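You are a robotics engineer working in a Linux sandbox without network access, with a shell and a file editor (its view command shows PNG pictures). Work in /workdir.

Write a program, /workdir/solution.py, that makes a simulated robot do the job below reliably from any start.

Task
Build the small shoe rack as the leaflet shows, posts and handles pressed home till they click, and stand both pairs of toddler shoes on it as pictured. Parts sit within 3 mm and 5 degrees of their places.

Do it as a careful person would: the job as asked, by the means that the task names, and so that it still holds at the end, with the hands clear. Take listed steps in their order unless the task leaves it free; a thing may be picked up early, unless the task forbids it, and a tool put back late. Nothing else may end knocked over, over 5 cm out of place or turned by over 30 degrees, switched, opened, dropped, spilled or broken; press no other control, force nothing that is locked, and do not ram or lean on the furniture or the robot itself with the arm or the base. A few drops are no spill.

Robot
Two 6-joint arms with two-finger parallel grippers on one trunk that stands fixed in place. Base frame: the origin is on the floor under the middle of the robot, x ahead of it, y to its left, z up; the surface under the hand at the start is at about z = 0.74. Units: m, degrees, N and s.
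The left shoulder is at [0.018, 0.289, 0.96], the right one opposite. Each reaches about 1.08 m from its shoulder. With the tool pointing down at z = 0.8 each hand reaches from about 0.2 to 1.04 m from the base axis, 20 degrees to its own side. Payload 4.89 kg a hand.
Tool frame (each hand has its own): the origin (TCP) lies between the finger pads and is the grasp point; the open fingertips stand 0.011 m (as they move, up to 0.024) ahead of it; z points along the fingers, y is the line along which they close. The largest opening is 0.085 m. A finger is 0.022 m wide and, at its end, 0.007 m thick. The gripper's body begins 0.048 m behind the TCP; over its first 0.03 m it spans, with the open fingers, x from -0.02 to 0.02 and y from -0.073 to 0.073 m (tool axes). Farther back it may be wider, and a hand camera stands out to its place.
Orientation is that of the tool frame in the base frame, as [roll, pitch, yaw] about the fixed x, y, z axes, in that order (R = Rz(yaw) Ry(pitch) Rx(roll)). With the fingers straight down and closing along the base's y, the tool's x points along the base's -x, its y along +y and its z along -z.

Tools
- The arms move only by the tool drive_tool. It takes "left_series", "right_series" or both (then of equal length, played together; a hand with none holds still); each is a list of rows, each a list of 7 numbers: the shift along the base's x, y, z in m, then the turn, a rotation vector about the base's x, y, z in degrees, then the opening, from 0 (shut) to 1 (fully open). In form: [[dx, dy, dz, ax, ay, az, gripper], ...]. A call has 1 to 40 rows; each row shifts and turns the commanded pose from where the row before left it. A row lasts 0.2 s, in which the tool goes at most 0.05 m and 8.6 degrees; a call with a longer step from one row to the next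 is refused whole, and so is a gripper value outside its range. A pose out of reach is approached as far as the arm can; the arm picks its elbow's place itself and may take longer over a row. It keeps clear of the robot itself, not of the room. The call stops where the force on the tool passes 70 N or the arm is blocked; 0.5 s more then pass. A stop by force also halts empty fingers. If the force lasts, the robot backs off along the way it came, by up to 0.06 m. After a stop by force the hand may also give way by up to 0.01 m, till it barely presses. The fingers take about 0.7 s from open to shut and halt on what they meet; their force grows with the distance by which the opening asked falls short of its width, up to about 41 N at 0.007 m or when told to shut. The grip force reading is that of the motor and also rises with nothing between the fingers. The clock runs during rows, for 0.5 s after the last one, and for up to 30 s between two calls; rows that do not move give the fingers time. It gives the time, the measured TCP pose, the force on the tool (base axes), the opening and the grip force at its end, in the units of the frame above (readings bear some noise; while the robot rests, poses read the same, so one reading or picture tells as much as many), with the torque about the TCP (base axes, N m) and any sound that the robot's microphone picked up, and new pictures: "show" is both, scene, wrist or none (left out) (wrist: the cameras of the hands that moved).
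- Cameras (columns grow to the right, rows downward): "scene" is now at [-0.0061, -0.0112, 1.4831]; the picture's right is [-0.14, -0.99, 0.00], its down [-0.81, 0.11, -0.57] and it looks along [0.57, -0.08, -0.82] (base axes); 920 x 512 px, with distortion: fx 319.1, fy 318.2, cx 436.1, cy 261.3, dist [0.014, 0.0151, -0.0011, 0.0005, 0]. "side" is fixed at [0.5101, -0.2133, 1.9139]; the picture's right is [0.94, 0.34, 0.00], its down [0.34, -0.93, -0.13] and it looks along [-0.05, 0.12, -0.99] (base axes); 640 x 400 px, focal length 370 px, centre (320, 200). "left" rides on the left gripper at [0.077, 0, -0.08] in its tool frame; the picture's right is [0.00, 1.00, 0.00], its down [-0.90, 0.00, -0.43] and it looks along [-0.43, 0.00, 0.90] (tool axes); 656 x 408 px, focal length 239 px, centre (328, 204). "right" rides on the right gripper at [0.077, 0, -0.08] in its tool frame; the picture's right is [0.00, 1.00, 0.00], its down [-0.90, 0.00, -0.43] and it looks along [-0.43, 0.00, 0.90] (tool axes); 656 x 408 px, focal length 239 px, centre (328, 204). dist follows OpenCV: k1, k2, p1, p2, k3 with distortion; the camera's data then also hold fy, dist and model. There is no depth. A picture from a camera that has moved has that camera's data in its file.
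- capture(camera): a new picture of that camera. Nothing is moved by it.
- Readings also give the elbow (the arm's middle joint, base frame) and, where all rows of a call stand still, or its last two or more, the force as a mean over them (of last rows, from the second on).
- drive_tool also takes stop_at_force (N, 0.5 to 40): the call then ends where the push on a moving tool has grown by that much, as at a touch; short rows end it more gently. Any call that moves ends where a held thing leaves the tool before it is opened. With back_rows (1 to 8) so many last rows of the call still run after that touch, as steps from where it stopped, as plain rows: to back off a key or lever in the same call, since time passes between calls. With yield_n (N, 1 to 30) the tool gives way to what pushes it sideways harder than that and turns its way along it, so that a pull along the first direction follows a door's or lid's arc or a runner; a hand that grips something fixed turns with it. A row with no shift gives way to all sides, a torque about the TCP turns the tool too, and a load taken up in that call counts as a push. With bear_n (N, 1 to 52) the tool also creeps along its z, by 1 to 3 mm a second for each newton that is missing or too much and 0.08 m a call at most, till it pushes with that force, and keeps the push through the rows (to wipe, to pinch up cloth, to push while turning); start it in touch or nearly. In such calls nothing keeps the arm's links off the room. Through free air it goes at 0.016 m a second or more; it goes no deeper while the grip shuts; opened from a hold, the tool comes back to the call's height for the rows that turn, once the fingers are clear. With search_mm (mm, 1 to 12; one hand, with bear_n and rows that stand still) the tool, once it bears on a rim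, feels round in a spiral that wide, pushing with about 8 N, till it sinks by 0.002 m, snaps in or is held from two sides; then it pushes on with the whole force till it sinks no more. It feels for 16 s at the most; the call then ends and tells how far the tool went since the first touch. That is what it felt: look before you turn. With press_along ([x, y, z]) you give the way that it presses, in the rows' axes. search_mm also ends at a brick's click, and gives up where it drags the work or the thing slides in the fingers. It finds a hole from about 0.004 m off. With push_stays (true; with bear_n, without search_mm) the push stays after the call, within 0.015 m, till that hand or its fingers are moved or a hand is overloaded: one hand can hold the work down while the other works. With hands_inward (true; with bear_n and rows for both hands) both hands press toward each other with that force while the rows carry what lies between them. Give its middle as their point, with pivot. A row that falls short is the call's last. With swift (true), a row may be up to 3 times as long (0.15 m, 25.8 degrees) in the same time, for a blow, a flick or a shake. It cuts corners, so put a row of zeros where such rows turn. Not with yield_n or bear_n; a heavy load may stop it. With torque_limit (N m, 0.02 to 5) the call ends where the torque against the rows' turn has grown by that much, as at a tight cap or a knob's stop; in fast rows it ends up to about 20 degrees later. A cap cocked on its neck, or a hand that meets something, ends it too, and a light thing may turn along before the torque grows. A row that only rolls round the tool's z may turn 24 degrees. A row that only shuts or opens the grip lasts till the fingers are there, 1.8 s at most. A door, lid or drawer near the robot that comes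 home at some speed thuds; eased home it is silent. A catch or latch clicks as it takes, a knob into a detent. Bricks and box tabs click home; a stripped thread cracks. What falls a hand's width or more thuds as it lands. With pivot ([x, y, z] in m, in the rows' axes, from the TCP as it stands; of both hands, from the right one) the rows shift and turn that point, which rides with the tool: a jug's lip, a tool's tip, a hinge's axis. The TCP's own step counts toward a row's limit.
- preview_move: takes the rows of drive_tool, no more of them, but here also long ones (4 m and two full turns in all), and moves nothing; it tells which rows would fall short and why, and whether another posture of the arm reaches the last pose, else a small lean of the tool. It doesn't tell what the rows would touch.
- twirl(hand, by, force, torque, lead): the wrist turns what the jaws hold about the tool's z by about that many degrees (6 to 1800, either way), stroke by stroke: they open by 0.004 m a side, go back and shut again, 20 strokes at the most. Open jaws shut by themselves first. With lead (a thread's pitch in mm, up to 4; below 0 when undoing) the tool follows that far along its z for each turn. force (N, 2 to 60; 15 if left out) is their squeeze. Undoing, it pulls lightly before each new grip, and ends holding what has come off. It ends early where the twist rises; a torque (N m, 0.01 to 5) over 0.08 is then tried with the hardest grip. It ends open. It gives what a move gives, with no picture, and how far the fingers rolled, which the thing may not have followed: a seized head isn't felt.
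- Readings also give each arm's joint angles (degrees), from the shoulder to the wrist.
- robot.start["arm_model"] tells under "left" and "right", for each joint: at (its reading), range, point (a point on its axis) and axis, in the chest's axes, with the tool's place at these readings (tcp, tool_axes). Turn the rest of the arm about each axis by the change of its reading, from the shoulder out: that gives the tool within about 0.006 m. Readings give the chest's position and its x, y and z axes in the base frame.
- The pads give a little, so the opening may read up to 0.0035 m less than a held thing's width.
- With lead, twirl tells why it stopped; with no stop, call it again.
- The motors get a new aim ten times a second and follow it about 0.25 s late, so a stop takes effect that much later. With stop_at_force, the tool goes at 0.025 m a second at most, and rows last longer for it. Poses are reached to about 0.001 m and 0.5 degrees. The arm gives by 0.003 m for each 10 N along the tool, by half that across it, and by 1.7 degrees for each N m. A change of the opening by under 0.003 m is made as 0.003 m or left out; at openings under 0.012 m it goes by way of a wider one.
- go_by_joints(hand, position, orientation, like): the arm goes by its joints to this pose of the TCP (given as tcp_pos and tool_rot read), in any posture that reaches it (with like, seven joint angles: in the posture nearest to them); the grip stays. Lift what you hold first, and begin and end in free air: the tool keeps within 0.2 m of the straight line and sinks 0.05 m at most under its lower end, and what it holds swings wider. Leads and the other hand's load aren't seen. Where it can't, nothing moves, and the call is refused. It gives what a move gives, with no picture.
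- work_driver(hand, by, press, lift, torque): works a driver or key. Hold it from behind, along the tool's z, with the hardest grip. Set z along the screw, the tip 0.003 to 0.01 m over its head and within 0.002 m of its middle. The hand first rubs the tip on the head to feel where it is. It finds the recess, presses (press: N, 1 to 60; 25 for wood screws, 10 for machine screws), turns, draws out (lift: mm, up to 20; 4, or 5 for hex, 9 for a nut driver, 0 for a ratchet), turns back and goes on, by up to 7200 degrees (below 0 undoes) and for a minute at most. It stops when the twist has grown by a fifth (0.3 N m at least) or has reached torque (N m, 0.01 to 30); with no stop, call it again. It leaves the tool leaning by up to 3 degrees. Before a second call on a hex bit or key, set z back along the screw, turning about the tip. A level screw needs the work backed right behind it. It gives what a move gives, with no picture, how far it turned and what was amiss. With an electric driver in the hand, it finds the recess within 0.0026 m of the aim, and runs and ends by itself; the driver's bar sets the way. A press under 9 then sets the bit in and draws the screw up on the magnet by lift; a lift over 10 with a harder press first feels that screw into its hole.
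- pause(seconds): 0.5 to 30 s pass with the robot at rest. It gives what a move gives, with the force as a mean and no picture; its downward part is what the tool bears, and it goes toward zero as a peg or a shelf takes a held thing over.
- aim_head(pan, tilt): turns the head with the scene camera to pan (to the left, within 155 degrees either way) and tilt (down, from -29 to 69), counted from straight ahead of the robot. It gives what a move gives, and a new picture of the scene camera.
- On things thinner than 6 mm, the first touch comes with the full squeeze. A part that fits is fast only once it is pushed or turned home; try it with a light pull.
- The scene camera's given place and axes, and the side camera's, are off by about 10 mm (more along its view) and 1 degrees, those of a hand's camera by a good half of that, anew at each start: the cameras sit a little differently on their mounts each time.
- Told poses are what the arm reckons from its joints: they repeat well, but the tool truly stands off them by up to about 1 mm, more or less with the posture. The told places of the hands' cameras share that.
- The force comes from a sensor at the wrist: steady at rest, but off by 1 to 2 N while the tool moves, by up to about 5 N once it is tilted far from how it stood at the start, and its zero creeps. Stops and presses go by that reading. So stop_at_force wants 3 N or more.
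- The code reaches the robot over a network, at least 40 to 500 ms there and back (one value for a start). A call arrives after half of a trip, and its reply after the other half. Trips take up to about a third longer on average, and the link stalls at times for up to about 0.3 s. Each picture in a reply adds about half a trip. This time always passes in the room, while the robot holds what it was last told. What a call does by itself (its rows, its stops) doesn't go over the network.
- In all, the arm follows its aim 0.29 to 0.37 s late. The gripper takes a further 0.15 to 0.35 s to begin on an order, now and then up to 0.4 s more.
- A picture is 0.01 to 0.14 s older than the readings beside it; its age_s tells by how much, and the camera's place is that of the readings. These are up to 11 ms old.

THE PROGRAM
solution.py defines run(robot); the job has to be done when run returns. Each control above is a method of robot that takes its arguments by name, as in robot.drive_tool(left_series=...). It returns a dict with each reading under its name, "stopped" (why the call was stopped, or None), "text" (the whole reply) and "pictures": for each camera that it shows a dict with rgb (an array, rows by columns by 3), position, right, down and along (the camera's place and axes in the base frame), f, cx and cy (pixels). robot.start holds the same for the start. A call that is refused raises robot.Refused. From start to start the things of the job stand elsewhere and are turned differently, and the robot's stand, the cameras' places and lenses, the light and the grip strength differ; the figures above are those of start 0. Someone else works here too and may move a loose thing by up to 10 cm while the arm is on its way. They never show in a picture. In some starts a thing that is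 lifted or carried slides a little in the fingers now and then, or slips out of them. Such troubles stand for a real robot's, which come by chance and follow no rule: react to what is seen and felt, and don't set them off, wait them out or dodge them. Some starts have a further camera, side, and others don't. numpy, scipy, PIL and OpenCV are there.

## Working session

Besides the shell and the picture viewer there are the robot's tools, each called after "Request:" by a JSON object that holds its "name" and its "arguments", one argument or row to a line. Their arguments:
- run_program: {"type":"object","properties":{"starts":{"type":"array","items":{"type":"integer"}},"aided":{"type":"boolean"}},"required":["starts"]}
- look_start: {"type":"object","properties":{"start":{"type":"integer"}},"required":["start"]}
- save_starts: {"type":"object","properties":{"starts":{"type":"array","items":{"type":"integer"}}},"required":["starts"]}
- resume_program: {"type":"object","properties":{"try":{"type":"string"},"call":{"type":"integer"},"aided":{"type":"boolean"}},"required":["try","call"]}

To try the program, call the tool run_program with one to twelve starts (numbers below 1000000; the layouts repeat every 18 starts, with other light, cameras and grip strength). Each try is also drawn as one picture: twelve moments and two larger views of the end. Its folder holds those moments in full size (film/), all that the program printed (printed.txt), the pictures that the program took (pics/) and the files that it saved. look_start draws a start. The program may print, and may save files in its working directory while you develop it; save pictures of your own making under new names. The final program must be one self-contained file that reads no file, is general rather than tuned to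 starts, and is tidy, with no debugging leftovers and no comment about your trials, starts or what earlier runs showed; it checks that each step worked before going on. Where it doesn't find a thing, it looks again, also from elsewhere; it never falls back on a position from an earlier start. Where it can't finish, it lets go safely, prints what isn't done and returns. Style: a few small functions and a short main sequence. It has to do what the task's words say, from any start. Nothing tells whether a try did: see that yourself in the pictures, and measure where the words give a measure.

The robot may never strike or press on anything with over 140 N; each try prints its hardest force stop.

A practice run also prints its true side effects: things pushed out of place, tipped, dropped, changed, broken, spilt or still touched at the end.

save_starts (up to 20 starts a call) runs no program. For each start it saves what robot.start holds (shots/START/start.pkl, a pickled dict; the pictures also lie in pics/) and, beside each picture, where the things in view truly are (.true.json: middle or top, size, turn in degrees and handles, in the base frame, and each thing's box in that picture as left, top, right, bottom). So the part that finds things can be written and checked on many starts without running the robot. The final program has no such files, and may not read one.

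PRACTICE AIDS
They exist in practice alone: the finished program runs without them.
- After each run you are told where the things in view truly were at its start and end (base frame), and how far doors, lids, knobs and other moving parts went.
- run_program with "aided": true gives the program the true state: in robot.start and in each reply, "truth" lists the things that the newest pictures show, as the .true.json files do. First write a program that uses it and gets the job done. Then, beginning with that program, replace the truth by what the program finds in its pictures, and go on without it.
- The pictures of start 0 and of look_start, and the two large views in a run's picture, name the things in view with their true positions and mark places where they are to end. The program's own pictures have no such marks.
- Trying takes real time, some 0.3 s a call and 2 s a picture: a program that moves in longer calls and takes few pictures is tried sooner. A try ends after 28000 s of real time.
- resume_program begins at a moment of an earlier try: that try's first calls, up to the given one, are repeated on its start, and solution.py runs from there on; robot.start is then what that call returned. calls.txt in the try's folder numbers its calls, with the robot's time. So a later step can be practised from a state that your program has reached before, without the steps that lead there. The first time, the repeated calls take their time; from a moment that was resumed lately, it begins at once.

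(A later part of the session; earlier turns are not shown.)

```bash
cd /workdir && cp -r src src_013 && cat src/b_vision.py src/c_arm.py
```

```text
# ---------------------------------------------------------------- pictures

class Camera:
    """What is learnt about a hand's camera: how it sits on its mount, and its colour balance."""

    def __init__(self):
        self.pose, self.grey = np.eye(4), None


class View:
    """One picture of a hand's camera."""

    def __init__(self, picture, camera, hand):
        self.camera, self.hand = camera, hand
        self.told = frame(*picture['position'])
        self.told[:3, :3] = Rotation.from_matrix(
            np.c_[picture['right'], picture['down'], picture['along']]).as_matrix()
        self.lens = np.array([[picture['f'], 0, picture['cx'] - 0.5],
                              [0, picture['f'], picture['cy'] - 0.5], [0, 0, 1]])
        self.rgb = picture['rgb'].astype(np.float32)
        self.size = self.rgb.shape[1::-1]
        if camera.grey is None:
            camera.grey = mat_colour(self.rgb)
        r, g, b = (self.rgb / camera.grey).transpose(2, 0, 1)
        self.tint = dict(blue=b - r, white=np.minimum(r, b), pink=(r + b) / 2 - g, teal=g - r)
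        total, least = (r + g + b) / 3 + 0.1, np.minimum(np.minimum(r, g), b)
        ground = np.maximum(cv2.morphologyEx(cv2.blur(least, (3, 3)), cv2.MORPH_OPEN, np.ones((35, 35))), 0.9)
        self.likeness = {colour: np.clip(value, -1, 1) for colour, value in dict(
            blue=np.minimum(b - r - 0.35 * total, 2 * (b - 1.15 * g)) / total * 6,
            white=np.minimum(least / ground - 1.22, 3 * (least / total - 0.72)) * 5,
            pink=np.minimum(r - g - 0.15 * total, 2 * (b - g)) / total * 10,
            teal=np.minimum(g - r - 0.3 * total, 2 * (1.2 * g - b)) / total * 6,
            wood=np.minimum(r - b - 0.3 * total, 3 * (g - b)) / total * 8).items()}
        for colour in ('pink', 'teal'):
            self.likeness[colour] = cv2.morphologyEx(
                cv2.medianBlur(self.likeness[colour], 3), cv2.MORPH_CLOSE, np.ones((19, 19)))

    @property
    def pose(self):
        return self.told @ self.camera.pose

    def project(self, points):
        """The pixels and the depths of points."""
        q = apply(inv(self.pose), points)
        return (q @ self.lens.T)[:, :2] / np.maximum(q[:, 2:], 1e-3), q[:, 2]

    def cast(self, things, pixels):
        """The depth and the colour of what the models put at these pixels."""
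        rays = np.c_[pixels, np.ones(len(pixels))] @ inv(self.lens).T @ self.pose[:3, :3].T
        depth, colour = np.full(len(rays), np.inf), np.full(len(rays), '', object)

        def within(corners):
            spots = self.project(apply(thing.pose, corners))[0]
            return np.flatnonzero(((pixels >= spots.min(0)) & (pixels <= spots.max(0))).all(1))

        for thing in [self.hand, *things]:
            eye, ways = apply(inv(thing.pose), self.pose[:3, 3]), rays @ thing.pose[:3, :3]
            for piece in thing.shape.pieces if len(within(thing.shape.bounds)) else []:
                i = within(piece.corners)
                slope = ways[i] @ piece.planes[:, :3].T + 1e-12
                reach = -(piece.planes[:, :3] @ eye + piece.planes[:, 3]) / slope
                entry = np.where(slope < 0, reach, 0).max(1)
                hit = (entry > 0) & (entry < np.minimum(np.where(slope > 0, reach, np.inf).min(1), depth[i]))
                depth[i[hit]], colour[i[hit]] = entry[hit], piece.colour
        return depth, colour

    def uncovered(self, things):
        """A mask that is 1 where neither the hand nor one of the things is."""
        mask = np.ones(self.size[::-1], np.float32)
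        for thing in [self.hand, *things]:
            for piece in thing.shape.pieces:
                spots, depth = self.project(apply(thing.pose, piece.corners))
                if depth.min() > 0.001:
                    cv2.fillConvexPoly(mask, cv2.convexHull(spots.round().astype(np.int32)), 0)
        return cv2.erode(mask, np.ones((3, 3)))

    def flatten(self, image, grid, size):
        """An image of this view, laid onto the plane whose cells `grid` takes to the base frame."""
        to_pixels = self.lens @ (inv(self.pose) @ grid)[:3, [0, 1, 3]]
        return cv2.warpPerspective(image, to_pixels, size, flags=cv2.INTER_LINEAR | cv2.WARP_INVERSE_MAP)

    def outline(self, thing, others, step=4):
        """Visible points on the border of each colour of a thing, with their outward normals."""
        points, normals, colours = [np.zeros((0, 3))], [np.zeros((0, 2))], []
        for piece in thing.shape.pieces:
            corners = apply(thing.pose, piece.corners)
            spots, depth = self.project(corners)
            if piece.colour and depth.min() > 0.01:
                a = cv2.convexHull(spots.astype(np.float32), returnPoints=False)[:, 0]
                b = np.roll(a, -1)
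                sides = spots[b] - spots[a]
                way = np.r_[0, np.cumsum(norm(sides, axis=1))]
                e, f = np.divmod(np.interp(np.arange(step / 2, way[-1], step), way, range(len(way))), 1)
                e = e.astype(int)
                f = (f * depth[a[e]] / (f * depth[a[e]] + (1 - f) * depth[b[e]]))[:, None]
                points.append(corners[a[e]] * (1 - f) + corners[b[e]] * f)
                normals.append(sides[e, ::-1] * (1, -1) / np.diff(way)[e, None])
                colours += [piece.colour] * len(e)
        points, normals, colours = np.vstack(points), np.vstack(normals), np.array(colours, object)
        pixels, depth = self.project(points)
        probes = np.vstack([pixels + offset * normals for offset in (-1, 0.3, 3)])
        there, hue = (a.reshape(3, -1) for a in self.cast([thing, *others], probes))
        seen = (hue[0] == colours) & (hue[1:] != colours).all(0) & np.not_equal(hue[2], None)
        seen &= (there[1] > depth) & (there[2] > depth - 0.003)
        seen &= ((pixels > 4) & (pixels < np.subtract(self.size, 5))).all(1)
        return points[seen], normals[seen], colours[seen]

    def edges(self, thing, others, reach):
        """Outline points, how far (px) the picture's edge lies outside each (nan where there
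        is none within reach), and how that changes per metre that the point moves.
        Undersides are left out, for they fade into their shadows."""
        points, normals, colours = self.outline(thing, others)
        pixels, depth = self.project(points)
        offsets = np.arange(-reach - 2, reach + 2.1, 0.5)
        profile = np.zeros((len(points), len(offsets)))
        for colour, aside in product(set(colours), (-1, 0, 1)):
            i = colours == colour
            line = (pixels + aside * normals[:, ::-1] * (-1, 1))[i, None] + offsets[:, None] * normals[i, None]
            profile[i] += cv2.remap(self.tint[colour], line.astype(np.float32), None, cv2.INTER_LINEAR,
                                    borderMode=cv2.BORDER_REPLICATE) / 3
        fall, offsets = profile[:, :-4] - profile[:, 4:], offsets[3:-3]
        a, b, c = fall[:, :-2], fall[:, 1:-1], fall[:, 2:]
        peaks = np.where((b >= a) & (b >= c) & (b > 0.09), b * np.exp(-0.5 * (offsets / reach) ** 2), 0)
        best = np.arange(len(points)), peaks.argmax(1)
        miss = offsets[best[1]] + (0.25 * (a - c) / np.minimum(a - 2 * b + c, -1e-6))[best]
        miss[peaks[best] == 0] = np.nan
        slant = ((pixels - self.lens[:2, 2]) * normals).sum(1)
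        pulls = np.c_[normals * self.lens[0, 0], -slant] / depth[:, None] @ self.pose[:3, :3].T
        lit = pulls[:, 2] > (-0.6 if thing.shape.soft else -0.15) * norm(pulls, axis=1)
        return points[lit], miss[lit], pulls[lit]


def mat_colour(rgb):
    """The commonest dull colour in a picture of the whole work."""
    pixels = cv2.blur(rgb, (5, 5))[:rgb.shape[0] // 2].reshape(-1, 3)
    pixels = pixels[np.ptp(pixels, axis=1) < 0.35 * pixels.max(1)]
    colour = np.median(pixels, axis=0)
    for _ in range(10):
        colour = pixels[norm(pixels - colour, axis=1) < 0.25 * norm(colour)].mean(0)
    return colour


def leverage(about, points, pulls):
    """Pixels gained per mm and per degree of a small move in the frame `about`."""
    points, pulls = apply(inv(about), points), pulls @ about[:3, :3]
    return np.c_[pulls / 1000, np.radians(np.cross(points, pulls))]


def adjust(rows, misses, play, drift, reach):
    """A robust least squares step, with each unknown held near its first value within its play."""
    found = ~np.isnan(misses)
    rows, misses, step = rows[found], misses[found], np.zeros(len(play))
    hold = 1 / np.square(play)
    for scale in (reach / 2, reach / 4, reach / 5, reach / 5):
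        weighted = rows.T / (1 + ((misses - rows @ step) / scale) ** 2) / 4
        step = np.linalg.solve(weighted @ rows + np.diag(hold), weighted @ misses - hold * drift)
    return step


def refine(views, thing, others, play, reaches=(6, 4, 2.5), about=None):
    """Moves a thing's model onto the edges in the pictures. `play` says how far (mm, degrees)
    it is likely to be off along and about the axes of the frame `about`."""
    about = frame(*thing.middle()) if about is None else about
    drift = np.zeros(6)
    for reach in reaches:
        points, misses, pulls = map(np.concatenate, zip(*(view.edges(thing, others, reach) for view in views)))
        step = adjust(leverage(about, points, pulls), misses, play, drift, reach)
        moved = about @ twist(step[:3] / 1000, step[3:])
        thing.pose, about, drift = moved @ inv(about) @ thing.pose, moved, drift + step


def support(views, thing, others, tolerance=None):
    """The share of a thing's outline that lies on an edge; each picture may be a little off as a whole."""
    left = []
    for view in views:
        _, misses, pulls = view.edges(thing, others, 3)
        rows = pulls @ view.pose[:3, :2] / 1000
        left += list(misses - rows @ adjust(rows, misses, (1, 1), 0, 4))
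    return np.sum(np.abs(left) < (tolerance or (1.9 if thing.shape.soft else 1.5))) / (len(left) + 5)


def clash(thing, others):
    """How deep a thing reaches into the others."""
    return -min([0] + [piece.gap(skin) for other in others for skin in [apply(inv(other.pose), thing.skin())]
                       for piece in other.shape.pieces])


def settle(views, thing, others):
    """Fits a thing as it rests or, where that is clearly better, tilted; gives its support."""
    if thing.shape.soft:
        refine(views, thing, others, (10, 10, 2, 4, 4, 10), (10, 8, 6, 4, 3, 2.5))
    else:
        refine(views, thing, others, (10, 10, 0.05, 0.05, 0.05, 10))
    score, tilted = support(views, thing, others), Thing(thing.shape, thing.pose)
    if thing.kind and 0.3 < score < 0.9:
        refine(views, tilted, others, (10, 10, 6, 8, 8, 10), (8, 6, 4, 3, 2.5))
        better = support(views, tilted, others)
        if better > score + 0.08 and clash(tilted, others) < clash(thing, others) + 0.001:
            thing.pose, score = tilted.pose, better
    return score


def calibrate(views, tier):
    """Finds how the cameras sit on the hands, and the tier, from many views of the tier."""
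    cameras = list({id(view.camera): view.camera for view in views}.values())
    play = np.r_[20, 20, 10, 0.01, 0.01, 3, np.tile([6, 6, 6, 0.7, 0.7, 0.7], len(cameras))]
    drift, ends = np.zeros(len(play)), Shape([piece for piece in TIER.pieces if piece.colour == 'blue'])
    for reach in (14, 12, 9, 6, 4, 3, 2.5):
        tier.shape, rows, misses = ends if reach > 5 else TIER, [], []
        for view in views:
            points, miss, pulls = view.edges(tier, [], reach)
            own = -leverage(view.pose, points, pulls)
            rows.append(np.hstack([leverage(tier.pose, points, pulls)]
                                  + [own * (camera is view.camera) for camera in cameras]))
            misses.append(miss)
        step = adjust(np.vstack(rows), np.concatenate(misses), play, drift, reach)
        drift += step
        for item, part in zip([tier, *cameras], step.reshape(-1, 6)):
            item.pose = item.pose @ twist(part[:3] / 1000, part[3:])


CELL, RIM = 0.004, 50


def guesses(views, shape, rests, others, corner, size):
    """The few poses at which the shape's marks best meet their colours where nothing known is.
    It is tried in each rest and heading on a level grid of `size` cells that begins at `corner`."""
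    masks, (colours, marks) = [view.uncovered(others) for view in views], zip(*shape.marks)

    @cache
    def layer(colour, level):
        grid = frame(*corner + CELL * np.array([-RIM, -RIM, level])) @ np.diag([CELL, CELL, 1, 1])
        votes = sum(view.flatten(np.dstack([view.likeness[colour] * mask, mask]), grid, np.add(size, 2 * RIM))
                    for view, mask in zip(views, masks))
        return (votes[..., 0] - 0.15) / (votes[..., 1] + 0.5)

    def peaks(pose):
        pose[:2, 3] -= apply(pose, shape.middle)[:2]
        cells = (apply(pose, marks) / CELL).round().astype(int) + (RIM, RIM, 0)
        scores = sum(layer(colour, k)[j:j + size[1], i:i + size[0]] for colour, (i, j, k) in zip(colours, cells))
        for _ in range(4):
            _, score, _, cell = cv2.minMaxLoc(scores)
            cv2.circle(scores, cell, 8, -len(marks), -1)
            yield score / len(marks), frame(*corner + CELL * np.r_[cell, 0]) @ pose

    found = []
    for rest in rests:
        steps = int(np.ptp(apply(rest, marks)[:, :2], axis=0).max() / 0.024) * 10 + 1
        tried = [peak for yaw in np.linspace(0, 360, steps, endpoint=False) for peak in peaks(frame(rz=yaw) @ rest)]
        for _ in range(5):
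            found += sorted(tried, key=lambda guess: -guess[0])[:1]
            tried = [guess for guess in tried if misfit(guess[1], found[-1][1], shape) > 0.025]
    found.sort(key=lambda guess: -guess[0])
    return [pose for score, pose in found[:12] if score > max(found[0][0] - 0.35, -0.2)]


def misfit(a, b, shape):
    """How far a corner of the shape's bounds moves, at the most, between two poses."""
    return norm(apply(a, shape.bounds) - apply(b, shape.bounds), axis=1).max()


def lying(shape, turn, level):
    """The pose of a shape that is turned so and rests on this level."""
    return up(turn, level - apply(turn, shape.skin)[:, 2].min())


def filling(views, thing, others):
    """How well the thing's marks meet their colours where nothing known is, from -1 to 1."""
    colours, marks = zip(*thing.shape.marks)
    votes, voters = -0.15, 0.5
    for view in views:
        pixels = view.project(apply(thing.pose, marks))[0].round().astype(int)
        u, v = np.clip(pixels, 0, np.subtract(view.size, 1)).T
        weight = view.uncovered(others)[v, u] * (pixels == np.c_[u, v]).all(1)
        votes = votes + weight * [view.likeness[c][j, i] for c, i, j in zip(colours, u, v)]
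        voters = voters + weight
    return np.mean(votes / voters)


# ---------------------------------------------------------------- arms

class Mishap(Exception):
    """A step went wrong; it is worth another try."""


class Arm:
    def __init__(self, robot, name):
        self.robot, self.name, self.side = robot, name, 1 if name == 'left' else -1
        self.shoulder = np.add(robot.start['arm_model'][name]['point'][0], robot.start['chest position'])
        self.camera, self.opening, self.heard = Camera(), 0.085, ''
        self.read(robot.start)

    def read(self, reply):
        self.pose = frame(*reply[self.name + '_tcp_pos'], *reply[self.name + '_tool_rot'])
        self.width = max(reply[self.name + '_width'], 0)
        self.heard += ''.join(line for line in reply['text'].splitlines() if line.startswith('heard'))

    def wrist(self, T):
        """The arm's heading and its three wrist joints, which stand out sideways from the hand."""
        joint = apply(T, (0, 0, -0.242))
        x, y, _ = joint - self.shoulder
        bearing = np.arctan2(y, x) + self.side * np.arcsin(min(0.134 / np.hypot(x, y), 1))
        across = np.array([-np.sin(bearing), np.cos(bearing), 0])
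        link = np.cross(across, T[:3, 2])
        bend = joint + 0.1 * link / (norm(link) + 1e-9)
        return np.degrees(bearing), np.array([joint, bend, bend + 0.134 * self.side * across])

    def stretch(self, T):
        return norm(self.wrist(T)[1][2] - self.shoulder)

    def coordinates(self, T):
        """Position, lean and yaw of a tool pose; the yaw is counted so that the wrist can follow."""
        axis = np.cross(-UP, T[:3, 2])
        lean = axis / (norm(axis) + 1e-12) * angle(-UP, T[:3, 2])
        yaw, bearing = turn_of(twist(0 * UP, -lean) @ T @ DOWN)[2], self.wrist(T)[0]
        return np.r_[T[:3, 3], lean, bearing + wrap(yaw - bearing)]

    def strain(self, T):
        """How awkward a tool pose is for the arm; infinite if it can't be taken."""
        lean = angle(-UP, T[:3, 2])
        if lean > 76 or not 0.2 < (stretch := self.stretch(T)) < 0.775:
            return np.inf
        yaw = self.coordinates(T)[6]
        if abs(yaw - self.wrist(T)[0]) + lean > 168:
            return np.inf
        return lean / 20 + abs(yaw) / 180 + 20 * max(stretch - 0.73, 0)

    def within_reach(self, T):
        while self.stretch(T) > 0.785:
            way = (self.shoulder - T[:3, 3]) * (1, 1, 0)
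            T = frame(*0.005 * way / norm(way)) @ T
        return T

    def between(self, start, goal, pace):
        """The poses of the rows from one pose to another, both included."""
        a, b = self.coordinates(start), self.coordinates(goal)
        count = max(norm((b - a)[:3]) / 0.048, (norm((b - a)[3:6]) + abs(b - a)[6]) / 8.4) / pace
        return [twist(c[:3], c[3:6]) @ frame(rz=c[6]) @ DOWN for c in np.linspace(a, b, int(count) + 2)]

    def drive(self, rows, **options):
        rows = np.c_[rows, np.full(len(rows), self.opening / 0.085)].tolist()
        for i in range(0, len(rows), 40):
            reply = self.robot.drive_tool(**{self.name + '_series': rows[i:i + 40]}, **options)
            self.read(reply)
            if reply['stopped'] and ('left the tool' in reply['stopped'] or not options):
                raise Mishap(reply['stopped'])
            if reply['stopped']:
                return

    def move(self, *goals, pace=1, **options):
        """Goes through the poses and comes to rest at each."""
        rows = []
        for start, goal in zip([self.pose, *goals], goals):
            poses = self.between(start, goal, pace)
            rows += [[*(b - a)[:3, 3], *turn_of(b @ inv(a))] for a, b in zip(poses, poses[1:])] + [STILL]
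        self.drive(rows + [STILL], **options)

    def feel(self, *goals, force=4):
        """Goes slowly toward the poses, the first of which is near, and stops at a touch."""
        if norm((goals[0] - self.pose)[:3, 3]) > 0.03 or norm(turn_of(goals[0] @ inv(self.pose))) > 20:
            raise Mishap(f'the {self.name} arm fell short')
        self.move(*goals, pace=0.1, stop_at_force=force)

    def grip(self, opening):
        self.opening = opening
        self.drive([STILL])

    def holds(self):
        return self.opening == 0 and self.width > 0.005

    def look(self):
        picture = self.robot.capture(camera=self.name)['pictures'][self.name]
        return View(picture, self.camera, Thing(hand_shape(round(1000 * self.width)), self.pose))


STILL = [0] * 6
```

```bash
cd /workdir && cat src/d_bench.py
```

```text
# ---------------------------------------------------------------- what is on the table

class Failure(Exception):
    """The job can't go on."""


@dataclass
class Move:
    """One way of carrying a part: the tool's poses are given in the part's frame."""
    cost: float
    arm: Arm
    number: int               # which of the part's grips it uses
    take: np.ndarray
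    width: float
    grip: np.ndarray
    goal: np.ndarray = None   # the part's pose when it is let go
    rest: np.ndarray = None   # where it comes to rest, if this is only a stop on its way


class Bench:
    """The arms, and all that is known of the things before them."""

    def __init__(self, robot):
        self.arms = [Arm(robot, 'left'), Arm(robot, 'right')]
        self.arm = self.arms[1]
        self.rack = Thing(TIER)
        self.parts = [Thing(kind.shape, kind=kind) for kind, _ in PLACES]
        self.shoes = []                     # those that stand on the rack
        self.holders = []                   # the rings and stands that parts came in
        self.failed = []                    # the grips that went wrong in the present step
        self.origin, self.area, self.wall = None, None, np.inf

    def others(self, *but):
        things = [self.rack, *self.parts, *self.shoes, *self.holders]
        return [thing for thing in things if thing.pose is not None and thing not in but]

    def obstacles(self, *but):
        return np.vstack([thing.skin() for thing in self.others(*but)])

    def tick_off(self, part, place):
        self.parts.remove(part)
        if part.kind.shoe:
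            self.shoes.append(part)
        else:
            self.rack.shape = Shape(self.rack.shape.pieces + [p.moved(place) for p in part.shape.pieces])

    def berth(self, side):
        """Where the hand on this side waits while the other one works."""
        return frame(0.3, min(0.42, self.wall - 0.25) if side > 0 else -0.55, 1.25) @ DOWN


def room(bench, arm, T, pieces, obstacles):
    """The least gap between pieces that ride on the tool, or the wrist, and the things around."""
    near = apply(inv(T), obstacles)
    near = near[(abs(near[:, 1]) < 0.1) & (abs(near[:, 0]) < 0.26) & (near[:, 2] < 0.14)]
    corners, joints = apply(T, np.vstack([piece.corners for piece in pieces])), arm.wrist(T)[1]
    return min(*(piece.gap(near) for piece in pieces), bench.wall - corners[:, 1].max(),
               corners[:, 2].min() - bench.origin[2] + 0.004, joints[:, 2].min() - bench.origin[2] - 0.07,
               bench.wall - joints[:, 1].max() - 0.07,
               min(norm(obstacles[::5] - joint, axis=1).min() for joint in joints) - 0.06)


def load(arm, part, in_hand):
    """The pieces that ride on the tool: the hand, and a box round the part that it holds."""
    return hand_shape(round(1000 * arm.width)).pieces + (
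        [Piece(None, 1000 * apply(in_hand, part.shape.bounds))] if part else [])


def use(bench, arm):
    if arm is not bench.arm:
        park(bench)
        bench.arm = arm
    return arm


def park(bench):
    arm = bench.arm
    arm.opening = 0.085
    arm.move(arm.within_reach(up(arm.pose, max(1.1 - arm.pose[2, 3], 0))), bench.berth(arm.side))


def travel(bench, goal, part=None, via=()):
    """Rises just enough to pass over all things, goes across and comes down to the goal."""
    arm, path, obstacles = bench.arm, [], bench.obstacles(part)
    pieces = load(arm, part, part and inv(arm.pose) @ part.pose)
    pieces += hand_shape(round(1000 * arm.opening)).pieces[:4]
    stops = [arm.pose, *via, goal]
    for a, b in zip(stops, stops[1:]):
        for z in max(a[2, 3], b[2, 3]) + np.arange(0, 0.3, 0.012):
            leg = [arm.within_reach(up(T, z - T[2, 3])) for T in (a, b)]
            if all(room(bench, arm, T, pieces, obstacles) > 0.012 for T in arm.between(*leg, 0.4)) or z > 1.12:
                break
        path += leg
    path = [b for a, b in zip([arm.pose, *path], [*path, arm.within_reach(goal)]) if not np.allclose(a, b, atol=1e-4)]
    carry(arm, part, lambda: arm.move(*path))


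def carry(arm, part, motion):
    """Runs a motion of the arm, and keeps the pose of the part that it holds up to date."""
    in_hand = part and inv(arm.pose) @ part.pose
    try:
        motion()
    finally:
        if part:
            part.pose = arm.pose @ in_hand
    if part and not arm.holds():
        raise Mishap(f'the {part.kind.name} slipped out')


def look_at(bench, thing, yaw=0):
    """A picture from above, with the whole thing in it."""
    skin, arm = thing.skin(), bench.arm
    length = np.ptp(apply(frame(rz=-yaw), skin)[:, 0])
    x, y, _ = thing.middle()
    T = frame(x, y, skin[:, 2].max() + max(0.11, 0.85 * length), rz=yaw) @ frame(x=-0.015) @ DOWN
    T[1, 3] -= max(arm.wrist(T)[1][:, 1].max() + 0.085 - bench.wall, 0)
    travel(bench, T)
    return arm.look()


# ---------------------------------------------------------------- finding things

SEEN = 0.6


def confirm(bench, views, thing):
    """Corrects a thing's pose from the pictures, and tells whether it is still about there."""
    trial = Thing(thing.shape, thing.pose, thing.kind)
    found = settle(views, trial, bench.others(thing)) > SEEN
    if found:
        thing.pose = trial.pose
    return found


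def ways_to_rest(kind):
    """How a part may be found: as it is laid out, else toppled, else leaning or on top of things."""
    laid_out = [(rest, 0.0075 * (kind is ROD)) for rest in kind.rests[:2 if kind is HANDLE else 1]]
    toppled = [(rest, 0) for rest in kind.rests]
    anyhow = list(product(kind.rests, (0.012, 0.024, 0.036, 0.1535)))
    anyhow += [(slope @ rest, 0) for slope in turns(ry=(5, 12, 22, 35, 55, 70)) for rest in kind.rests]
    return [[lying(kind.shape, *way) for way in ways] for ways in (laid_out, toppled, anyhow)]


def search(bench, views, lost, rests):
    """Finds one of some lost parts that look alike."""
    kind, others, best = lost[0].kind, bench.others(), (SEEN + 0.06, None, None)
    known = others + [Thing(LEAFLET, frame(*bench.origin))]
    poses = guesses(views, kind.shape, rests, known, bench.origin - (0.34, 0.6, 0), (114, 308))
    for part, pose in product({part.kind: part for part in lost}.values(), poses):
        trial = Thing(part.shape, pose, part.kind)
        score, fill = settle(views, trial, others), filling(views, trial, known)
        if fill > (-0.2 if kind.shoe else 0.2) and score + fill / 4 > best[0]:
            best = score + fill / 4, part, trial.pose
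    if best[1]:
        best[1].pose = best[2]
    return best[1]


def search_all(bench, views):
    for stage, alike in product(range(3), ([ROD], [RAIL], [HANDLE], SHOES[:2], SHOES[2:], [POST])):
        while lost := [part for part in bench.parts if part.kind in alike and part.pose is None]:
            if not search(bench, views, lost, ways_to_rest(alike[0])[stage]):
                break
    for colour in ('pink', 'teal'):
        tell_apart(bench, views, [part for part in bench.parts if part.kind.shoe == colour])


def tell_apart(bench, views, pair):
    """Makes sure that the two shoes of a pair aren't taken for each other."""
    others, best = bench.others(*pair), 0
    for poses in permutations([shoe.pose for shoe in pair]):
        trials = [Thing(shoe.shape, pose, shoe.kind) for shoe, pose in zip(pair, poses)]
        score = sum(settle(views, trial, others) + support(views, trial, others, tolerance=1)
                    for trial in trials if trial.pose is not None)
        if score > best:
            best, fitted = score, trials
    for shoe, trial in zip(pair, fitted if best else []):
        shoe.pose = trial.pose


def find_rack(bench, views, corner, size):
    best = SEEN
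    for pose in guesses(views, bench.rack.shape, turns(), [], corner, size):
        trial = Thing(bench.rack.shape, pose)
        if abs(heading(pose)) < 90 and (score := settle(views, trial, [])) > best:
            bench.rack.pose, best = trial.pose, score
    return best > SEEN


def find_wall(bench, view):
    """The wall begins where the table's wooden top ends on the left."""
    bench.origin = bench.rack.pose[:3, 3].copy()
    grid = frame(*bench.origin - (0.12, 0, 0.012)) @ np.diag([CELL, CELL, 1, 1])
    wooden = view.flatten(view.likeness['wood'], grid, (20, 230)).mean(1) > 0.3
    bench.wall = bench.origin[1] + CELL * np.flatnonzero(wooden).max(initial=0)
    return wooden.any()


def survey(bench, views=(), shift=0, suspect=None):
    """Looks over the whole table, checks all that was known and searches for all that is lost."""
    views = list(views)
    for arm in sorted(bench.arms, key=lambda arm: arm is not bench.arm):
        use(bench, arm).opening = 0.085
        for x, y, z in ((-0.16, 0.1, 0.3), (-0.03, 0.2, 0.36), (-0.13, 0.36, 0.3)):
            x, y, z = bench.origin + (x + shift, arm.side * (y - 2 * shift), z)
            travel(bench, frame(x, min(y, bench.wall - 0.24), z) @ DOWN)
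            views.append(arm.look())
    if not confirm(bench, views, bench.rack):
        find_rack(bench, views, bench.origin - (0.2, 0.2, 0), (80, 100))
    doubtful = {part: part.pose for part in bench.parts
                if part.pose is not None and (part is suspect or not confirm(bench, views, part))}
    for part in doubtful:
        part.pose = None
    search_all(bench, views)
    for part, last_seen in doubtful.items():
        part.pose = last_seen if part.pose is None else part.pose


def find_tier(bench):
    """Takes an overview, from elsewhere if need be; finds the tier and the wall beside the table."""
    arm = use(bench, bench.arms[0])
    for x, y in ((0.48, 0.1), (0.56, 0), (0.42, 0.2)):
        arm.move(up(arm.pose, 1.15 - arm.pose[2, 3]), frame(x, y, 1.15) @ DOWN)
        view = arm.look()
        if find_rack(bench, [view], np.array([0.3, -0.4, 0.745]), (150, 200)) and find_wall(bench, view):
            return view
    raise Failure("the rack's bottom tier can't be seen")


def learn_cameras(bench):
    """Looks at the tier from all sides with both hands; gives the overview if all pictures agree."""
    for arm in bench.arms:
        arm.camera = Camera()
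    views = [find_tier(bench)]
    for arm in bench.arms:
        use(bench, arm)
        for yaw, lean, distance in ((0, 0, 0.36), (-85, 28, 0.3), (0, 30, 0.3), (85, 28, 0.3)):
            aim = frame(*bench.origin, rz=yaw * arm.side) @ frame(ry=-lean - 11.5) @ frame(z=distance + 0.03, ry=11.5)
            travel(bench, aim @ DOWN @ frame(-0.077, 0, 0.08))
            views.append(arm.look())
    calibrate(views, bench.rack)
    return views[0] if min(support([view], bench.rack, []) for view in views) > SEEN else None


def get_to_know(bench):
    """Finds the tier, learns on it how the cameras sit, and finds the parts and their holders."""
    overview = learn_cameras(bench) or learn_cameras(bench)
    if not overview:
        raise Failure("the cameras don't agree on where the tier is")
    find_wall(bench, overview)
    survey(bench, [overview])
    covered = bench.obstacles()[:, :2]
    bench.area = covered.min(0), covered.max(0) - (0, 0.08)
    for part, (kind, shape) in product(bench.parts, ((POST, RING), (ROD, STANDS))):
        if part.kind is kind and part.pose is not None:
            bench.holders.append(Thing(shape, frame(*part.middle()[:2], bench.origin[2], rz=heading(part.pose))))


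# ---------------------------------------------------------------- choosing a grip

APPROACH, HOVER = 0.05, 0.035


def is_flat(T):
    return T[2, 2] > -0.5


def fingers_height(bench, T, opening):
    """How far the fingertips stay above the table."""
    pads = hand_shape(round(1000 * opening)).pieces[:2]
    return min(apply(T, pad.corners)[:, 2].min() for pad in pads) - bench.origin[2]


def release(bench, T, width):
    """The opening at which a part is let go. Flat fingers give it room to swing upright."""
    return min(width + (np.clip(2 * fingers_height(bench, T, width), 0.006, 0.018) if is_flat(T) else 0.01), 0.085)


def withdrawn(T):
    """Where the hand draws back to: along the fingers or, so that flat ones drag nothing, level."""
    away = back(T, APPROACH)
    return up(away, T[2, 3] - away[2, 3]) if is_flat(T) else away


def awkwardness(bench, arm, T, opening, obstacles):
    """The cost of having the hand at a pose and drawing it back from there; infinite if it can't."""
    cost = arm.strain(T)
    if cost == np.inf or apply(T, (0, 0, -0.2))[0] > bench.origin[0] + 0.13:
        return np.inf
    if norm(np.vstack([T[:3, 3], arm.wrist(T)[1]])[:, :2] - bench.berth(-arm.side)[:2, 3], axis=1).min() < 0.2:
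        return np.inf
    hand = hand_shape(round(1000 * opening)).pieces
    gap = min(room(bench, arm, pose, hand, obstacles) for pose in (T, withdrawn(T)))
    return cost + 300 * max(0.004 - gap, 0) if gap > -0.003 else np.inf


def ways_to_take(bench, part, pose):
    """For each arm and grip, the easiest way of taking the part as it lies at this pose."""
    kind, obstacles, moves = part.kind, bench.obstacles(part), []
    leans = [mm(z=30, rx=a) @ mm(z=-30) for a in ((0, 10, -10, 20, -20) if kind.shoe else (0,))]
    for arm, (number, (grip, width)) in product(bench.arms, enumerate(kind.grips)):
        ways = []
        for twin, lean in product(kind.twins, leans):
            T = pose @ twin @ lean @ grip
            if not is_flat(T) and ((sunk := -fingers_height(bench, T, width)) < 0 or abs(T[2, 1]) < 0.2):
                short = max(sunk, 0) / -T[2, 2]
                cost = awkwardness(bench, arm, back(T, short), width + kind.spare, obstacles)
                cost += 15 * abs(grip[0, 3] - kind.grips[0][0][0, 3]) + 0.3 * (arm is not bench.arm)
                cost += bench.failed.count((arm, number))
                ways.append(Move(cost, arm, number, back(twin @ lean @ grip, short), width, back(grip, short)))
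        moves += sorted(ways, key=lambda move: move.cost)[:1]
    return [move for move in moves if move.cost < np.inf]


def ways_to_put(bench, part, takes, goal, obstacles):
    """The moves that bring a part to a goal, the easiest first."""
    moves = []
    for move, twin in product(takes, part.kind.twins):
        T = goal @ twin @ move.grip
        if T[2, 2] < 0:
            cost = awkwardness(bench, move.arm, T, release(bench, T, move.width), obstacles)
            moves.append(replace(move, cost=move.cost + cost, goal=goal @ twin))
    return sorted((move for move in moves if move.cost < np.inf), key=lambda move: move.cost)


def free_spots(bench, part, rest, obstacles):
    """For each heading, a few spots on the table with room all round the part, with their costs."""
    tree, (low, high), spots = KDTree(obstacles[:, :2]), bench.area, []
    for yaw in range(0, 360, 45):
        outline, found = apply(frame(rz=yaw) @ rest, part.shape.skin[::5])[:, :2], []
        for xy in product(*map(np.arange, low - outline.min(0), high - outline.max(0), (0.015, 0.025))):
            gap = min(tree.query(outline + xy, distance_upper_bound=0.04)[0].min(), 0.04)
            if gap > 0.012:
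                found.append((2 * norm(xy - part.middle()[:2]) - 40 * gap, frame(*xy, bench.origin[2], rz=yaw)))
        for _ in range(5):
            spots += sorted(found, key=lambda spot: spot[0])[:1]
            found = [spot for spot in found if norm(spot[1] - spots[-1][1]) > 0.06]
    return spots


def ways_aside(bench, part, pose, rest, leans=()):
    """Moves to free spots, where the part is let go in that rest, or leaning so that it falls into it."""
    obstacles, takes = bench.obstacles(part), ways_to_take(bench, part, pose)
    spots = free_spots(bench, part, rest, obstacles) if takes else []
    for rolls in [(0,)] + [(a, -a) for a in leans]:
        moves = []
        for (cost, spot), roll in product(spots, rolls):
            leaning, resting = (spot @ lying(part.shape, frame(rx=a) @ rest, 0) for a in (roll, 0))
            moves += [replace(move, cost=move.cost + cost, rest=resting)
                      for move in ways_to_put(bench, part, takes, leaning, obstacles)[:1]]
        yield from sorted(moves, key=lambda move: move.cost)


def direct_move(bench, part, pose, goal):
    moves = ways_to_put(bench, part, ways_to_take(bench, part, pose), goal, bench.obstacles(part))
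    return moves[0] if moves else None


def detour(bench, part, pose, goal):
    """A move that sets the part upright where it can be taken for its goal."""
    moves = ways_aside(bench, part, pose, frame(), part.kind.leans)
    return next((move for move in moves if direct_move(bench, part, move.rest, goal)), None)


def longer_detour(bench, part, pose, goal):
    """A move that only turns a toppled part, so that it can then be set upright."""
    rest = max(part.kind.rests, key=lambda rest: rest[2, :3] @ pose[2, :3])
    moves = {round(heading(move.rest)): move for move in list(ways_aside(bench, part, pose, rest))[::-1]}
    return next((move for move in moves.values() if detour(bench, part, move.rest, goal)), None)


def choose(bench, kind, goal):
    """The nearest part of this kind that can be moved in the simplest way, and its move."""
    parts = [part for part in bench.parts if part.kind is kind and part.pose is not None]
    parts.sort(key=lambda part: norm(part.middle() - goal[:3, 3]))
    for plan, part in product((direct_move, detour, longer_detour), parts):
        if move := plan(bench, part, part.pose, goal):
            return part, move
    raise Mishap(f'no {kind.name} is ' + ('within grasp' if parts else 'to be seen'))
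```

```bash
cd /workdir && cat src/e_steps.py; cat dev/h.py; cat dev/lg.sh
```

```text
# ---------------------------------------------------------------- handling one part

SEATED = 0.006   # a part that stops higher than this above its goal has met a rim


def pick_up(bench, part, move):
    """Looks at the part from above and again from close by, and takes it."""
    arm, planned = use(bench, move.arm), part.pose
    arm.opening = 0.085
    far = look_at(bench, part, arm.coordinates(part.pose @ move.take)[6])
    if not confirm(bench, [far], part) or misfit(part.pose, planned, part.shape) > 0.02:
        raise Mishap(f'the {part.kind.name} is no longer where it was')
    arm.opening = move.width + part.kind.spare
    travel(bench, back(part.pose @ move.take, APPROACH))
    near = arm.look()
    if not (confirm(bench, [near], part) and confirm(bench, [far, near], part)):
        raise Mishap(f'the {part.kind.name} has moved')
    T = part.pose @ move.take
    arm.feel(back(T, APPROACH - 0.01), T)
    short = apply(inv(arm.pose), T[:3, 3])[2]
    if short > 0.007:
        raise Mishap(f'the fingers met something on their way round the {part.kind.name}')
    if short > 0.0008:
        arm.move(back(arm.pose, 0.001))
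    arm.grip(0)
    if abs(arm.width - move.width) > 0.003 + 0.12 * move.width:
        raise Mishap(f'the {part.kind.name} is not between the fingers')
    part.pose = T @ inv(move.grip)


def see_in_hand(bench, view, part):
    """Corrects the pose of the part in the hand, where it may have slid or sit off its middle."""
    tool, others = view.hand.pose, bench.others(part)
    play = (4, 2, 3, 3, 3, 3) if part.kind.shoe else (0.01 if part.kind is ROD else 4, 1, 1.5, 0.1, 1, 0.2)
    best = 0.45, part.pose
    for shift in (0, 15, -15, 30, -30) if part.kind in (RAIL, HANDLE) else (0,):
        trial = Thing(part.shape, part.pose @ mm(x=shift))
        refine([view], trial, others, play, (10, 6, 4, 2.5), about=tool)
        best = max(best, (support([view], trial, others) - 0.08 * (shift != 0), trial.pose), key=lambda b: b[0])
    part.pose = best[1]


def lower(arm, part, goal, force):
    """Lowers the part till it touches, and tells how far above its goal it stays."""
    T = goal @ inv(part.pose) @ arm.pose
    above = up(T, min(arm.pose[2, 3] - T[2, 3], HOVER - 0.005))
    carry(arm, part, lambda: arm.feel(above, up(T, -0.006), force=force))
    return arm.pose[2, 3] - T[2, 3]


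def seat(arm, part, goal):
    """Lowers the part into its place, feeling for the way in; tells whether it went home."""
    kind, arm.heard = part.kind, ''
    gap = lower(arm, part, goal, 4)
    if kind.shoe:
        return gap < 0.01
    if kind is ROD:
        return gap < 0.002 or lower(arm, part, goal, 10) < 0.0035
    for force in (15, 20):
        if gap > (SEATED if kind.clicks else 0.002):
            gap = lower(arm, part, goal, force)
    if gap > SEATED:
        height = arm.pose[2, 3]
        carry(arm, part, lambda: arm.drive([STILL] * 3, bear_n=12, search_mm=4, press_along=[0, 0, -1]))
        gap -= height - arm.pose[2, 3]
    if gap < SEATED and kind.clicks and 'snap' not in arm.heard:
        carry(arm, part, lambda: arm.drive([[0, 0, -0.0035, 0, 0, 0]] * 4 + [STILL]))
    return gap < SEATED or 'snap' in arm.heard


def let_go(bench):
    arm = bench.arm
    arm.grip(release(bench, arm.pose, arm.width))
    away = withdrawn(arm.pose)
    rise = [up(away, 0.05)] if angle(-UP, away[:3, 2]) > 45 else []
    arm.move(away, *rise, pace=0.4)


def hover(arm, part, goal):
    """The tool's pose at which the part hangs just above its goal."""
    return up(goal @ inv(part.pose) @ arm.pose, HOVER)


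def set_down(bench, part, goal):
    travel(bench, hover(bench.arm, part, goal), part)
    lower(bench.arm, part, up(goal, -0.004), 3)
    let_go(bench)


def put_in(bench, part, goal):
    """Carries the part to its place, looks at it and the rack once more, and seats it."""
    arm, place = bench.arm, inv(bench.rack.pose) @ goal
    to_corner = bench.rack.pose[:3, :3] @ (-0.11 - place[0, 3], 0.2 * place[1, 3], 0)
    via = [frame(*to_corner) @ hover(arm, part, goal)] if part.kind is POST else []
    for shift in (0, 1.2, -1.2):
        travel(bench, hover(arm, part, bench.rack.pose @ place), part, via)
        view, via = arm.look(), []
        see_in_hand(bench, view, part)
        if not confirm(bench, [view], bench.rack):
            raise Mishap('the rack is no longer where it was')
        if seat(arm, part, bench.rack.pose @ place @ mm(x=shift)):
            part.pose = bench.rack.pose @ place
            return let_go(bench)
        carry(arm, part, lambda: arm.move(up(arm.pose, 0.02), pace=0.3))
    raise Mishap(f"the {part.kind.name} won't go in")


def press_home(bench, part):
    """Presses on top of a part with the shut fingertips, and listens for the click."""
    arm, skin = bench.arm, part.skin()
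    T = frame(*part.middle()[:2], skin[:, 2].max() + 0.024) @ DOWN
    arm.opening, arm.heard = 0, ''
    travel(bench, up(T, 0.02))
    arm.feel(up(T, 0.015), up(T, -0.006))
    arm.drive([STILL] * 10, bear_n=38)
    arm.move(up(arm.pose, APPROACH), pace=0.4)
    return 'snap' in arm.heard


def in_place(bench, part, place, limit):
    """Whether a part is seen within `limit` and 4 degrees of its place."""
    off = [inv(bench.rack.pose @ place @ twin) @ part.pose for twin in part.kind.twins]
    if part.kind in (POST, ROD):
        ends = part.shape.bounds[[0, -1]] * (1, 0, 0)
        return any(norm(apply(T, ends) - ends, axis=1).max() < limit for T in off)
    return any(norm(T[:2, 3]) < limit and abs(T[2, 3]) < 0.005 and norm(turn_of(T)) < 4 for T in off)


def inspect(bench, part):
    """Looks at a part from above; tells whether it and the rack are about where they should be."""
    bench.arm.opening = 0.085
    view = look_at(bench, part)
    return confirm(bench, [view], bench.rack) and confirm(bench, [view], part)


def bring(bench, part, move, place):
    """Makes one move with a part; tells whether the part now sits at its place."""
    arm, origin = move.arm, part.pose
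    try:
        pick_up(bench, part, move)
        origin = part.pose
        if move.rest is None:
            put_in(bench, part, move.goal)
        else:
            set_down(bench, part, move.goal)
            part.pose = move.rest
    except Mishap:
        bench.failed.append((arm, move.number))
        if arm.holds() and abs(arm.width - move.width) < 0.01:
            set_down(bench, part, origin)
        raise
    if part.kind.clicks and move.rest is None and 'snap' in arm.heard:
        return True
    if not inspect(bench, part):
        raise Mishap(f'the {part.kind.name} is not where it was let go')
    sits = in_place(bench, part, place, 0.0023 if part.kind.shoe else 0.004)
    return sits and (not part.kind.clicks or press_home(bench, part))


# ---------------------------------------------------------------- the job

def fit(bench, kind, place):
    """Gets a part of this kind to its place. After a mishap it looks for all things anew."""
    bench.failed = []
    for attempt in range(8):
        part = None
        try:
            part, move = choose(bench, kind, bench.rack.pose @ place)
            if bring(bench, part, move, place):
                return bench.tick_off(part, place)
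        except Mishap as mishap:
            print(f'{kind.name}: {mishap}; looking again')
            let_go(bench)
            survey(bench, shift=0.03 * (attempt % 3 - 1), suspect=part)
    raise Failure(f'the {kind.name} could not be put in its place')


def check_shoes(bench):
    """Looks at each shoe on the rack once more; gives the steps that have to be done again."""
    again = []
    for kind, place in PLACES[-len(SHOES):]:
        shoe = next(shoe for shoe in bench.shoes if shoe.kind is kind)
        use(bench, min(bench.arms, key=lambda arm: arm.stretch(shoe.pose @ DOWN)))
        if not (inspect(bench, shoe) and in_place(bench, shoe, place, 0.003)):
            bench.shoes.remove(shoe)
            bench.parts.append(shoe)
            again.append((kind, place))
    return again


def work_through(bench, todo):
    while todo:
        fit(bench, *todo[0])
        todo.pop(0)


def run(robot):
    bench, todo = Bench(robot), list(PLACES)
    try:
        get_to_know(bench)
        work_through(bench, todo)
        todo += check_shoes(bench)
        work_through(bench, todo)
    except (Failure, Mishap, robot.Refused) as reason:
        print(f'Stopped: {reason}. Not done:', ', '.join(kind.name for kind, _ in todo))
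        let_go(bench)
    park(bench)
import sys,pickle,time,glob,os
for f in sorted(glob.glob('/workdir/src/[a-z]_*.py')): exec(compile(open(f).read(),f,'exec'))
np.set_printoptions(precision=2,suppress=True,linewidth=200)
STARTS=(0,4,5,6,7,9,11,12,13,14,15,17)
def loadv(f,cams):
    d=pickle.load(open(f,'rb')); h=d['hand']; st=d['state']
    v=View(d['pic'],cams[h],Thing(hand_shape(round(1000*st[h+'_width'])),frame(*st[h+'_tcp_pos'],*st[h+'_tool_rot'])))
    v.truth=d['truth']; return v
def draw(view,things,sc=1.5,hand=False):
    im=cv2.resize(np.clip(view.rgb*(2.5 if hand else 1),0,255).astype(np.uint8),None,fx=sc,fy=sc,interpolation=cv2.INTER_CUBIC)
    for t in things:
        P,miss,_=view.edges(t,[o for o in things if o is not t],2.5)
        for a,m in zip((view.project(P)[0]+.5)*sc-.5,miss): cv2.circle(im,tuple(np.round(a*16).astype(int).tolist()),14,(0,255,0) if abs(m)<1.5 else (255,0,0),-1,cv2.LINE_AA,4)
    if hand:
        for p in view.hand.shape.pieces:
            q=view.project(apply(view.hand.pose,p.corners))[0]
            cv2.polylines(im,[cv2.convexHull(np.clip(q*sc,-5000,5000).astype(np.int32))],True,(255,255,0),1)
    return im
def save(name,ims,cols=2):
    ims=[i[::-1,::-1] for i in ims]
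    h=max(i.shape[0] for i in ims); w=max(i.shape[1] for i in ims)
    W=np.zeros((h*((len(ims)+cols-1)//cols),w*cols,3),np.uint8)
    for n,i in enumerate(ims): W[n//cols*h:n//cols*h+i.shape[0],n%cols*w:n%cols*w+i.shape[1]]=i
    cv2.imwrite(name,W[...,::-1])
cal=pickle.load(open('/workdir/v/cal.pkl','rb'))
def cams_of(s):
    c={}
    for k,(p,g) in cal[s][0].items(): c[k]=Camera(); c[k].pose=p; c[k].grey=g
    return c

KINDS={k.name:k for k in [POST,RAIL,ROD,HANDLE,*SHOES]}
def lv(run,n):
    """load a logged view with its bench"""
    import types
    d=pickle.load(open(f'/workdir/runs/{run}/v{n:03}.pkl','rb'))
    cam=Camera(); cam.pose,cam.grey=d['cam']
    v=View({**d['pic'],'rgb':cv2.imdecode(d['pic']['rgb'],1)},cam,Thing(hand_shape(round(1000*d['width'])),d['pose'])); v.truth=d['truth']; v.d=d
    b=Bench.__new__(Bench); b.origin,b.wall=d['origin'],d['wall']; b.area=d.get('area') or (d['origin'] is not None and (d['origin'][:2]+(-.26,-.43),d['origin'][:2]+(.075,.43)))
    b.rack=Thing(Shape(TIER.pieces+[p.moved(pl) for k,pl in d['built'] for p in KINDS[k].shape.pieces]),d['rack'])
    b.parts=[Thing(KINDS[k].shape,p,KINDS[k]) for k,p in d['parts']]
    b.shoes=[Thing(KINDS[k].shape,p,KINDS[k]) for k,p in d.get('shoes',[])]; b.failed=[]
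    b.holders=[Thing(RING if r else STANDS,p) for r,p in d['holders']]
    return v,b

def with_arms(run,v,b):
    import types,re
    st=pickle.load(open('/workdir/shots/0/start.pkl','rb')); r=types.SimpleNamespace(start=st)
    b.arms=[Arm(r,'left'),Arm(r,'right')]; b.arm=b.arms[v.d['hand']=='right']; return b
def desc(b,part,m):
    if not m: return None
    d=lambda T: (lambda c: f'l{norm(c[3:6]):.0f}y{c[6]:.0f}')(m.arm.coordinates(T))
    return m.arm.name,m.number,round(float(m.cost),1),d(part.pose@m.take),d(m.goal@m.grip),None if m.rest is None else (((m.rest[:3,3]-b.origin)*1000).round(),round(heading(m.rest)),round(angle(m.goal[:3,2],UP)))
plan=lambda b,p,g: direct_move(b,p,p.pose,g) or detour(b,p,p.pose,g) or longer_detour(b,p,p.pose,g)
# lg.sh run from-pattern count
grep -v "joints allow a turn about the tool's z of: [^']*\"\]$" /workdir/runs/$1/log.txt | sed -n "/$2/,\$p" | grep -v "confirm rack.*True\|confirm .*[0-9], [0-9]*\] True" | sed 's/"\(left\|right\) joints allow[^"]*",* *//; s/array//g; s/  */ /g' | head -$3 | cut -c1-${4:-135}
```

```bash
cd /workdir && sh dev/lg.sh 013_start20 "DROP" 75 150
```

```text
[41 t116] DROP row 4 [-143.9 76. 178.8]
[41 t116] MISHAP dropped on purpose
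[56 t139] search post 1 ('post', ([-154.2, 35.5, 62.5]), 96, 90)
[56 t139] survey 23 lost []
[56 t139] MOVE post right 0.0 [-154.2 35.5 62.5] l0y-0 l0y-0 
[58 t151] confirm post [24] True 0.76 err [-0.3 1.1 2.7] -5.8 tilt 0/0
[60 t153] confirm post [25] True 0.81 err [0.3 1.2 2.7] -22.8 tilt 0/0
[62 t159] picked w16.0 [-0.4 -0.3 0.4]
[64 t163] inhand 26 [-0.6 0.7 -0.3] [-0. 0.2 -0. ] 0.61 err [0.6 0.6 2.2] -41.1 tilt 0/0
[65 t166] lower 4 gap 1.5 [0.2, 0.2, 0.7]
[66 t168] ! ['heard: snap']
[66 t168] seat True heard: snap [-2.2, -3.7, 25.6]
[68 t171] DONE post
[68 t171] MOVE post right 0.0 [-225.6 36.8 62.5] l0y0 l0y-0 
[70 t175] confirm post [27] True 0.73 err [-0.9 0.9 2.7] -25.8 tilt 0/0
[72 t178] confirm post [28] True 0.81 err [-0.7 1. 2.7] -14.1 tilt 0/0
[75 t184] picked w16.0 [ 0.6 -0.1 1.4]
[76 t188] DROP row 9 [-109.9 198.7 178.1]
[76 t188] MISHAP dropped on purpose
[91 t212] search post 1 None
[91 t212] search post 2 ('post', ([-36.7, 225.1, 8. ]), -165, 0)
[91 t212] survey 34 lost []
[91 t212] MOVE post left 5.4 [-36.7 225.1 8. ] l30y15 l60y60 
[93 t223] confirm post [35] True 0.90 err [ 0.9 -0.4 2.2] 89.4 tilt 90/90
[95 t226] confirm post [36] True 0.85 err [-0. -0.9 2.2] 89.5 tilt 90/90
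[98 t232] picked w16.0 [-0.4 -0.7 1.2]
[100 t239] inhand 37 [3.8 0.3 0.4] [0. 0.1 0. ] 0.82 err [-0.5 -0.7 2.6] -5.9 tilt 0/179
[101 t242] lower 4 gap 0.4 [-1.9, -1.4, 0.4]
[102 t244] seat True [-2.8, -0.9, 20.6]
[106 t253] confirm post [38] True 0.67 err [-0.6 -0. 2.7] 59.2 tilt 0/180
[106 t253] in_place True [ 0. -0.1 -0.8] [-0.4 -0. 0. ]
[110 t262] press False
[110 t262] MOVE post left 0.0 [-60.4 164.7 74.5] l0y-1 l0y-0 
[112 t265] confirm post [39] True 0.69 err [-0.4 -0.1 2.7] 59.6 tilt 0/180
[114 t267] confirm post [40] True 0.78 err [-1.2 -0.1 2.7] 59.4 tilt 0/180
[116 t273] picked w15.6 [0.5 0.5 0.6]
[118 t276] inhand 41 [ 0.6 -0.2 0.1] [0. 0. 0.] 0.75 err [-1.9 -0.5 1.8] -18.0 tilt 0/180
[119 t278] lower 4 gap 20.7 [0.1, 0.1, -0.7]
[120 t281] lower 15 gap 0.0 [0.0, -0.2, 1.3]
[121 t283] seat True [-4.4, 2.3, 29.3]
[125 t289] confirm post [42] True 0.65 err [-0.7 -0.1 2.7] 32.3 tilt 0/180
[125 t289] in_place True [-0. -0.5 -0.8] [-0.4 0. 0. ]
[129 t298] press False
[129 t298] MOVE post left 0.0 [-60.4 164.7 74.6] l0y-1 l0y-0 
[131 t301] confirm post [43] True 0.64 err [-0.7 0. 2.7] 32.7 tilt 0/180
[133 t303] confirm post [44] True 0.78 err [-0.8 -0.4 2.7] 32.6 tilt 0/180
[135 t308] picked w15.6 [-0.3 0.4 -0.2]
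[137 t312] inhand 45 [ 0.4 -0.3 0.1] [ 0. -0. 0.] 0.79 err [-0.9 -0.2 1.8] -38.3 tilt 0/180
[138 t315] lower 4 gap -0.3 [-0.1, 0.1, 1.1]
[139 t317] seat True [-3.6, 2.6, 29.7]
[143 t322] confirm post [46] True 0.62 err [-0.6 -0.4 2.7] 18.7 tilt 0/180
[143 t322] in_place True [0. 0.7 0.7] [0.1 0. 0. ]
[147 t332] press False
[147 t332] MOVE post left 0.0 [-60.3 164.4 74.6] l0y-0 l0y-0 
[149 t334] confirm post [47] True 0.73 err [-0.4 -0.5 2.7] 19.7 tilt 0/180
[151 t337] confirm post [48] True 0.83 err [-0.7 -0.6 2.7] 19.1 tilt 0/180
[153 t342] picked w15.6 [ 0.5 -0.2 0.3]
[155 t345] inhand 49 [0.9 0.1 0. ] [-0. 0. 0.] 0.73 err [-1.7 -0.2 2.5] 44.6 tilt 0/180
[156 t348] lower 4 gap -0.3 [0.7, 0.2, 1.0]
[157 t350] seat True [-3.4, 2.3, 29.8]
[161 t356] confirm post [50] True 0.73 err [-0.4 -0.5 2.7] 12.6 tilt 0/180
[161 t356] in_place True [ 0. -0.4 -0.8] [0.2 0. 0. ]
[165 t365] press False
[165 t365] MOVE post left 0.0 [-60.1 164.3 74.6] l0y-0 l0y-0 
[167 t368] confirm post [51] True 0.63 err [-0.6 -0.3 2.7] 13.0 tilt 0/180
[169 t370] confirm post [52] True 0.81 err [-0.7 -0.4 2.7] 12.1 tilt 0/180
[171 t375] picked w15.6 [-0.1 0.1 0.7]
[173 t378] inhand 53 [ 0.7 0.1 -0.1] [-0. 0.1 0. ] 0.79 err [-1.5 -0.4 2.5] 39.2 tilt 0/180
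[174 t382] lower 4 gap 0.3 [0.0, 0.2, 1.2]
[175 t383] seat True [-2.7, 0.6, 29.3]
[179 t389] confirm post [54] True 0.69 err [-0.5 -0.5 2.7] 8.1 tilt 0/180
[179 t389] in_place True [-0. 1. 0.4] [0.2 0. 0. ]
[183 t398] press False
[183 t398] MOVE post left 0.0 [-60.3 164.2 74.6] l0y-0 l0y-0 
[185 t401] confirm post [55] True 0.65 err [-0.5 -0.4 2.7] 8.7 tilt 0/180
```

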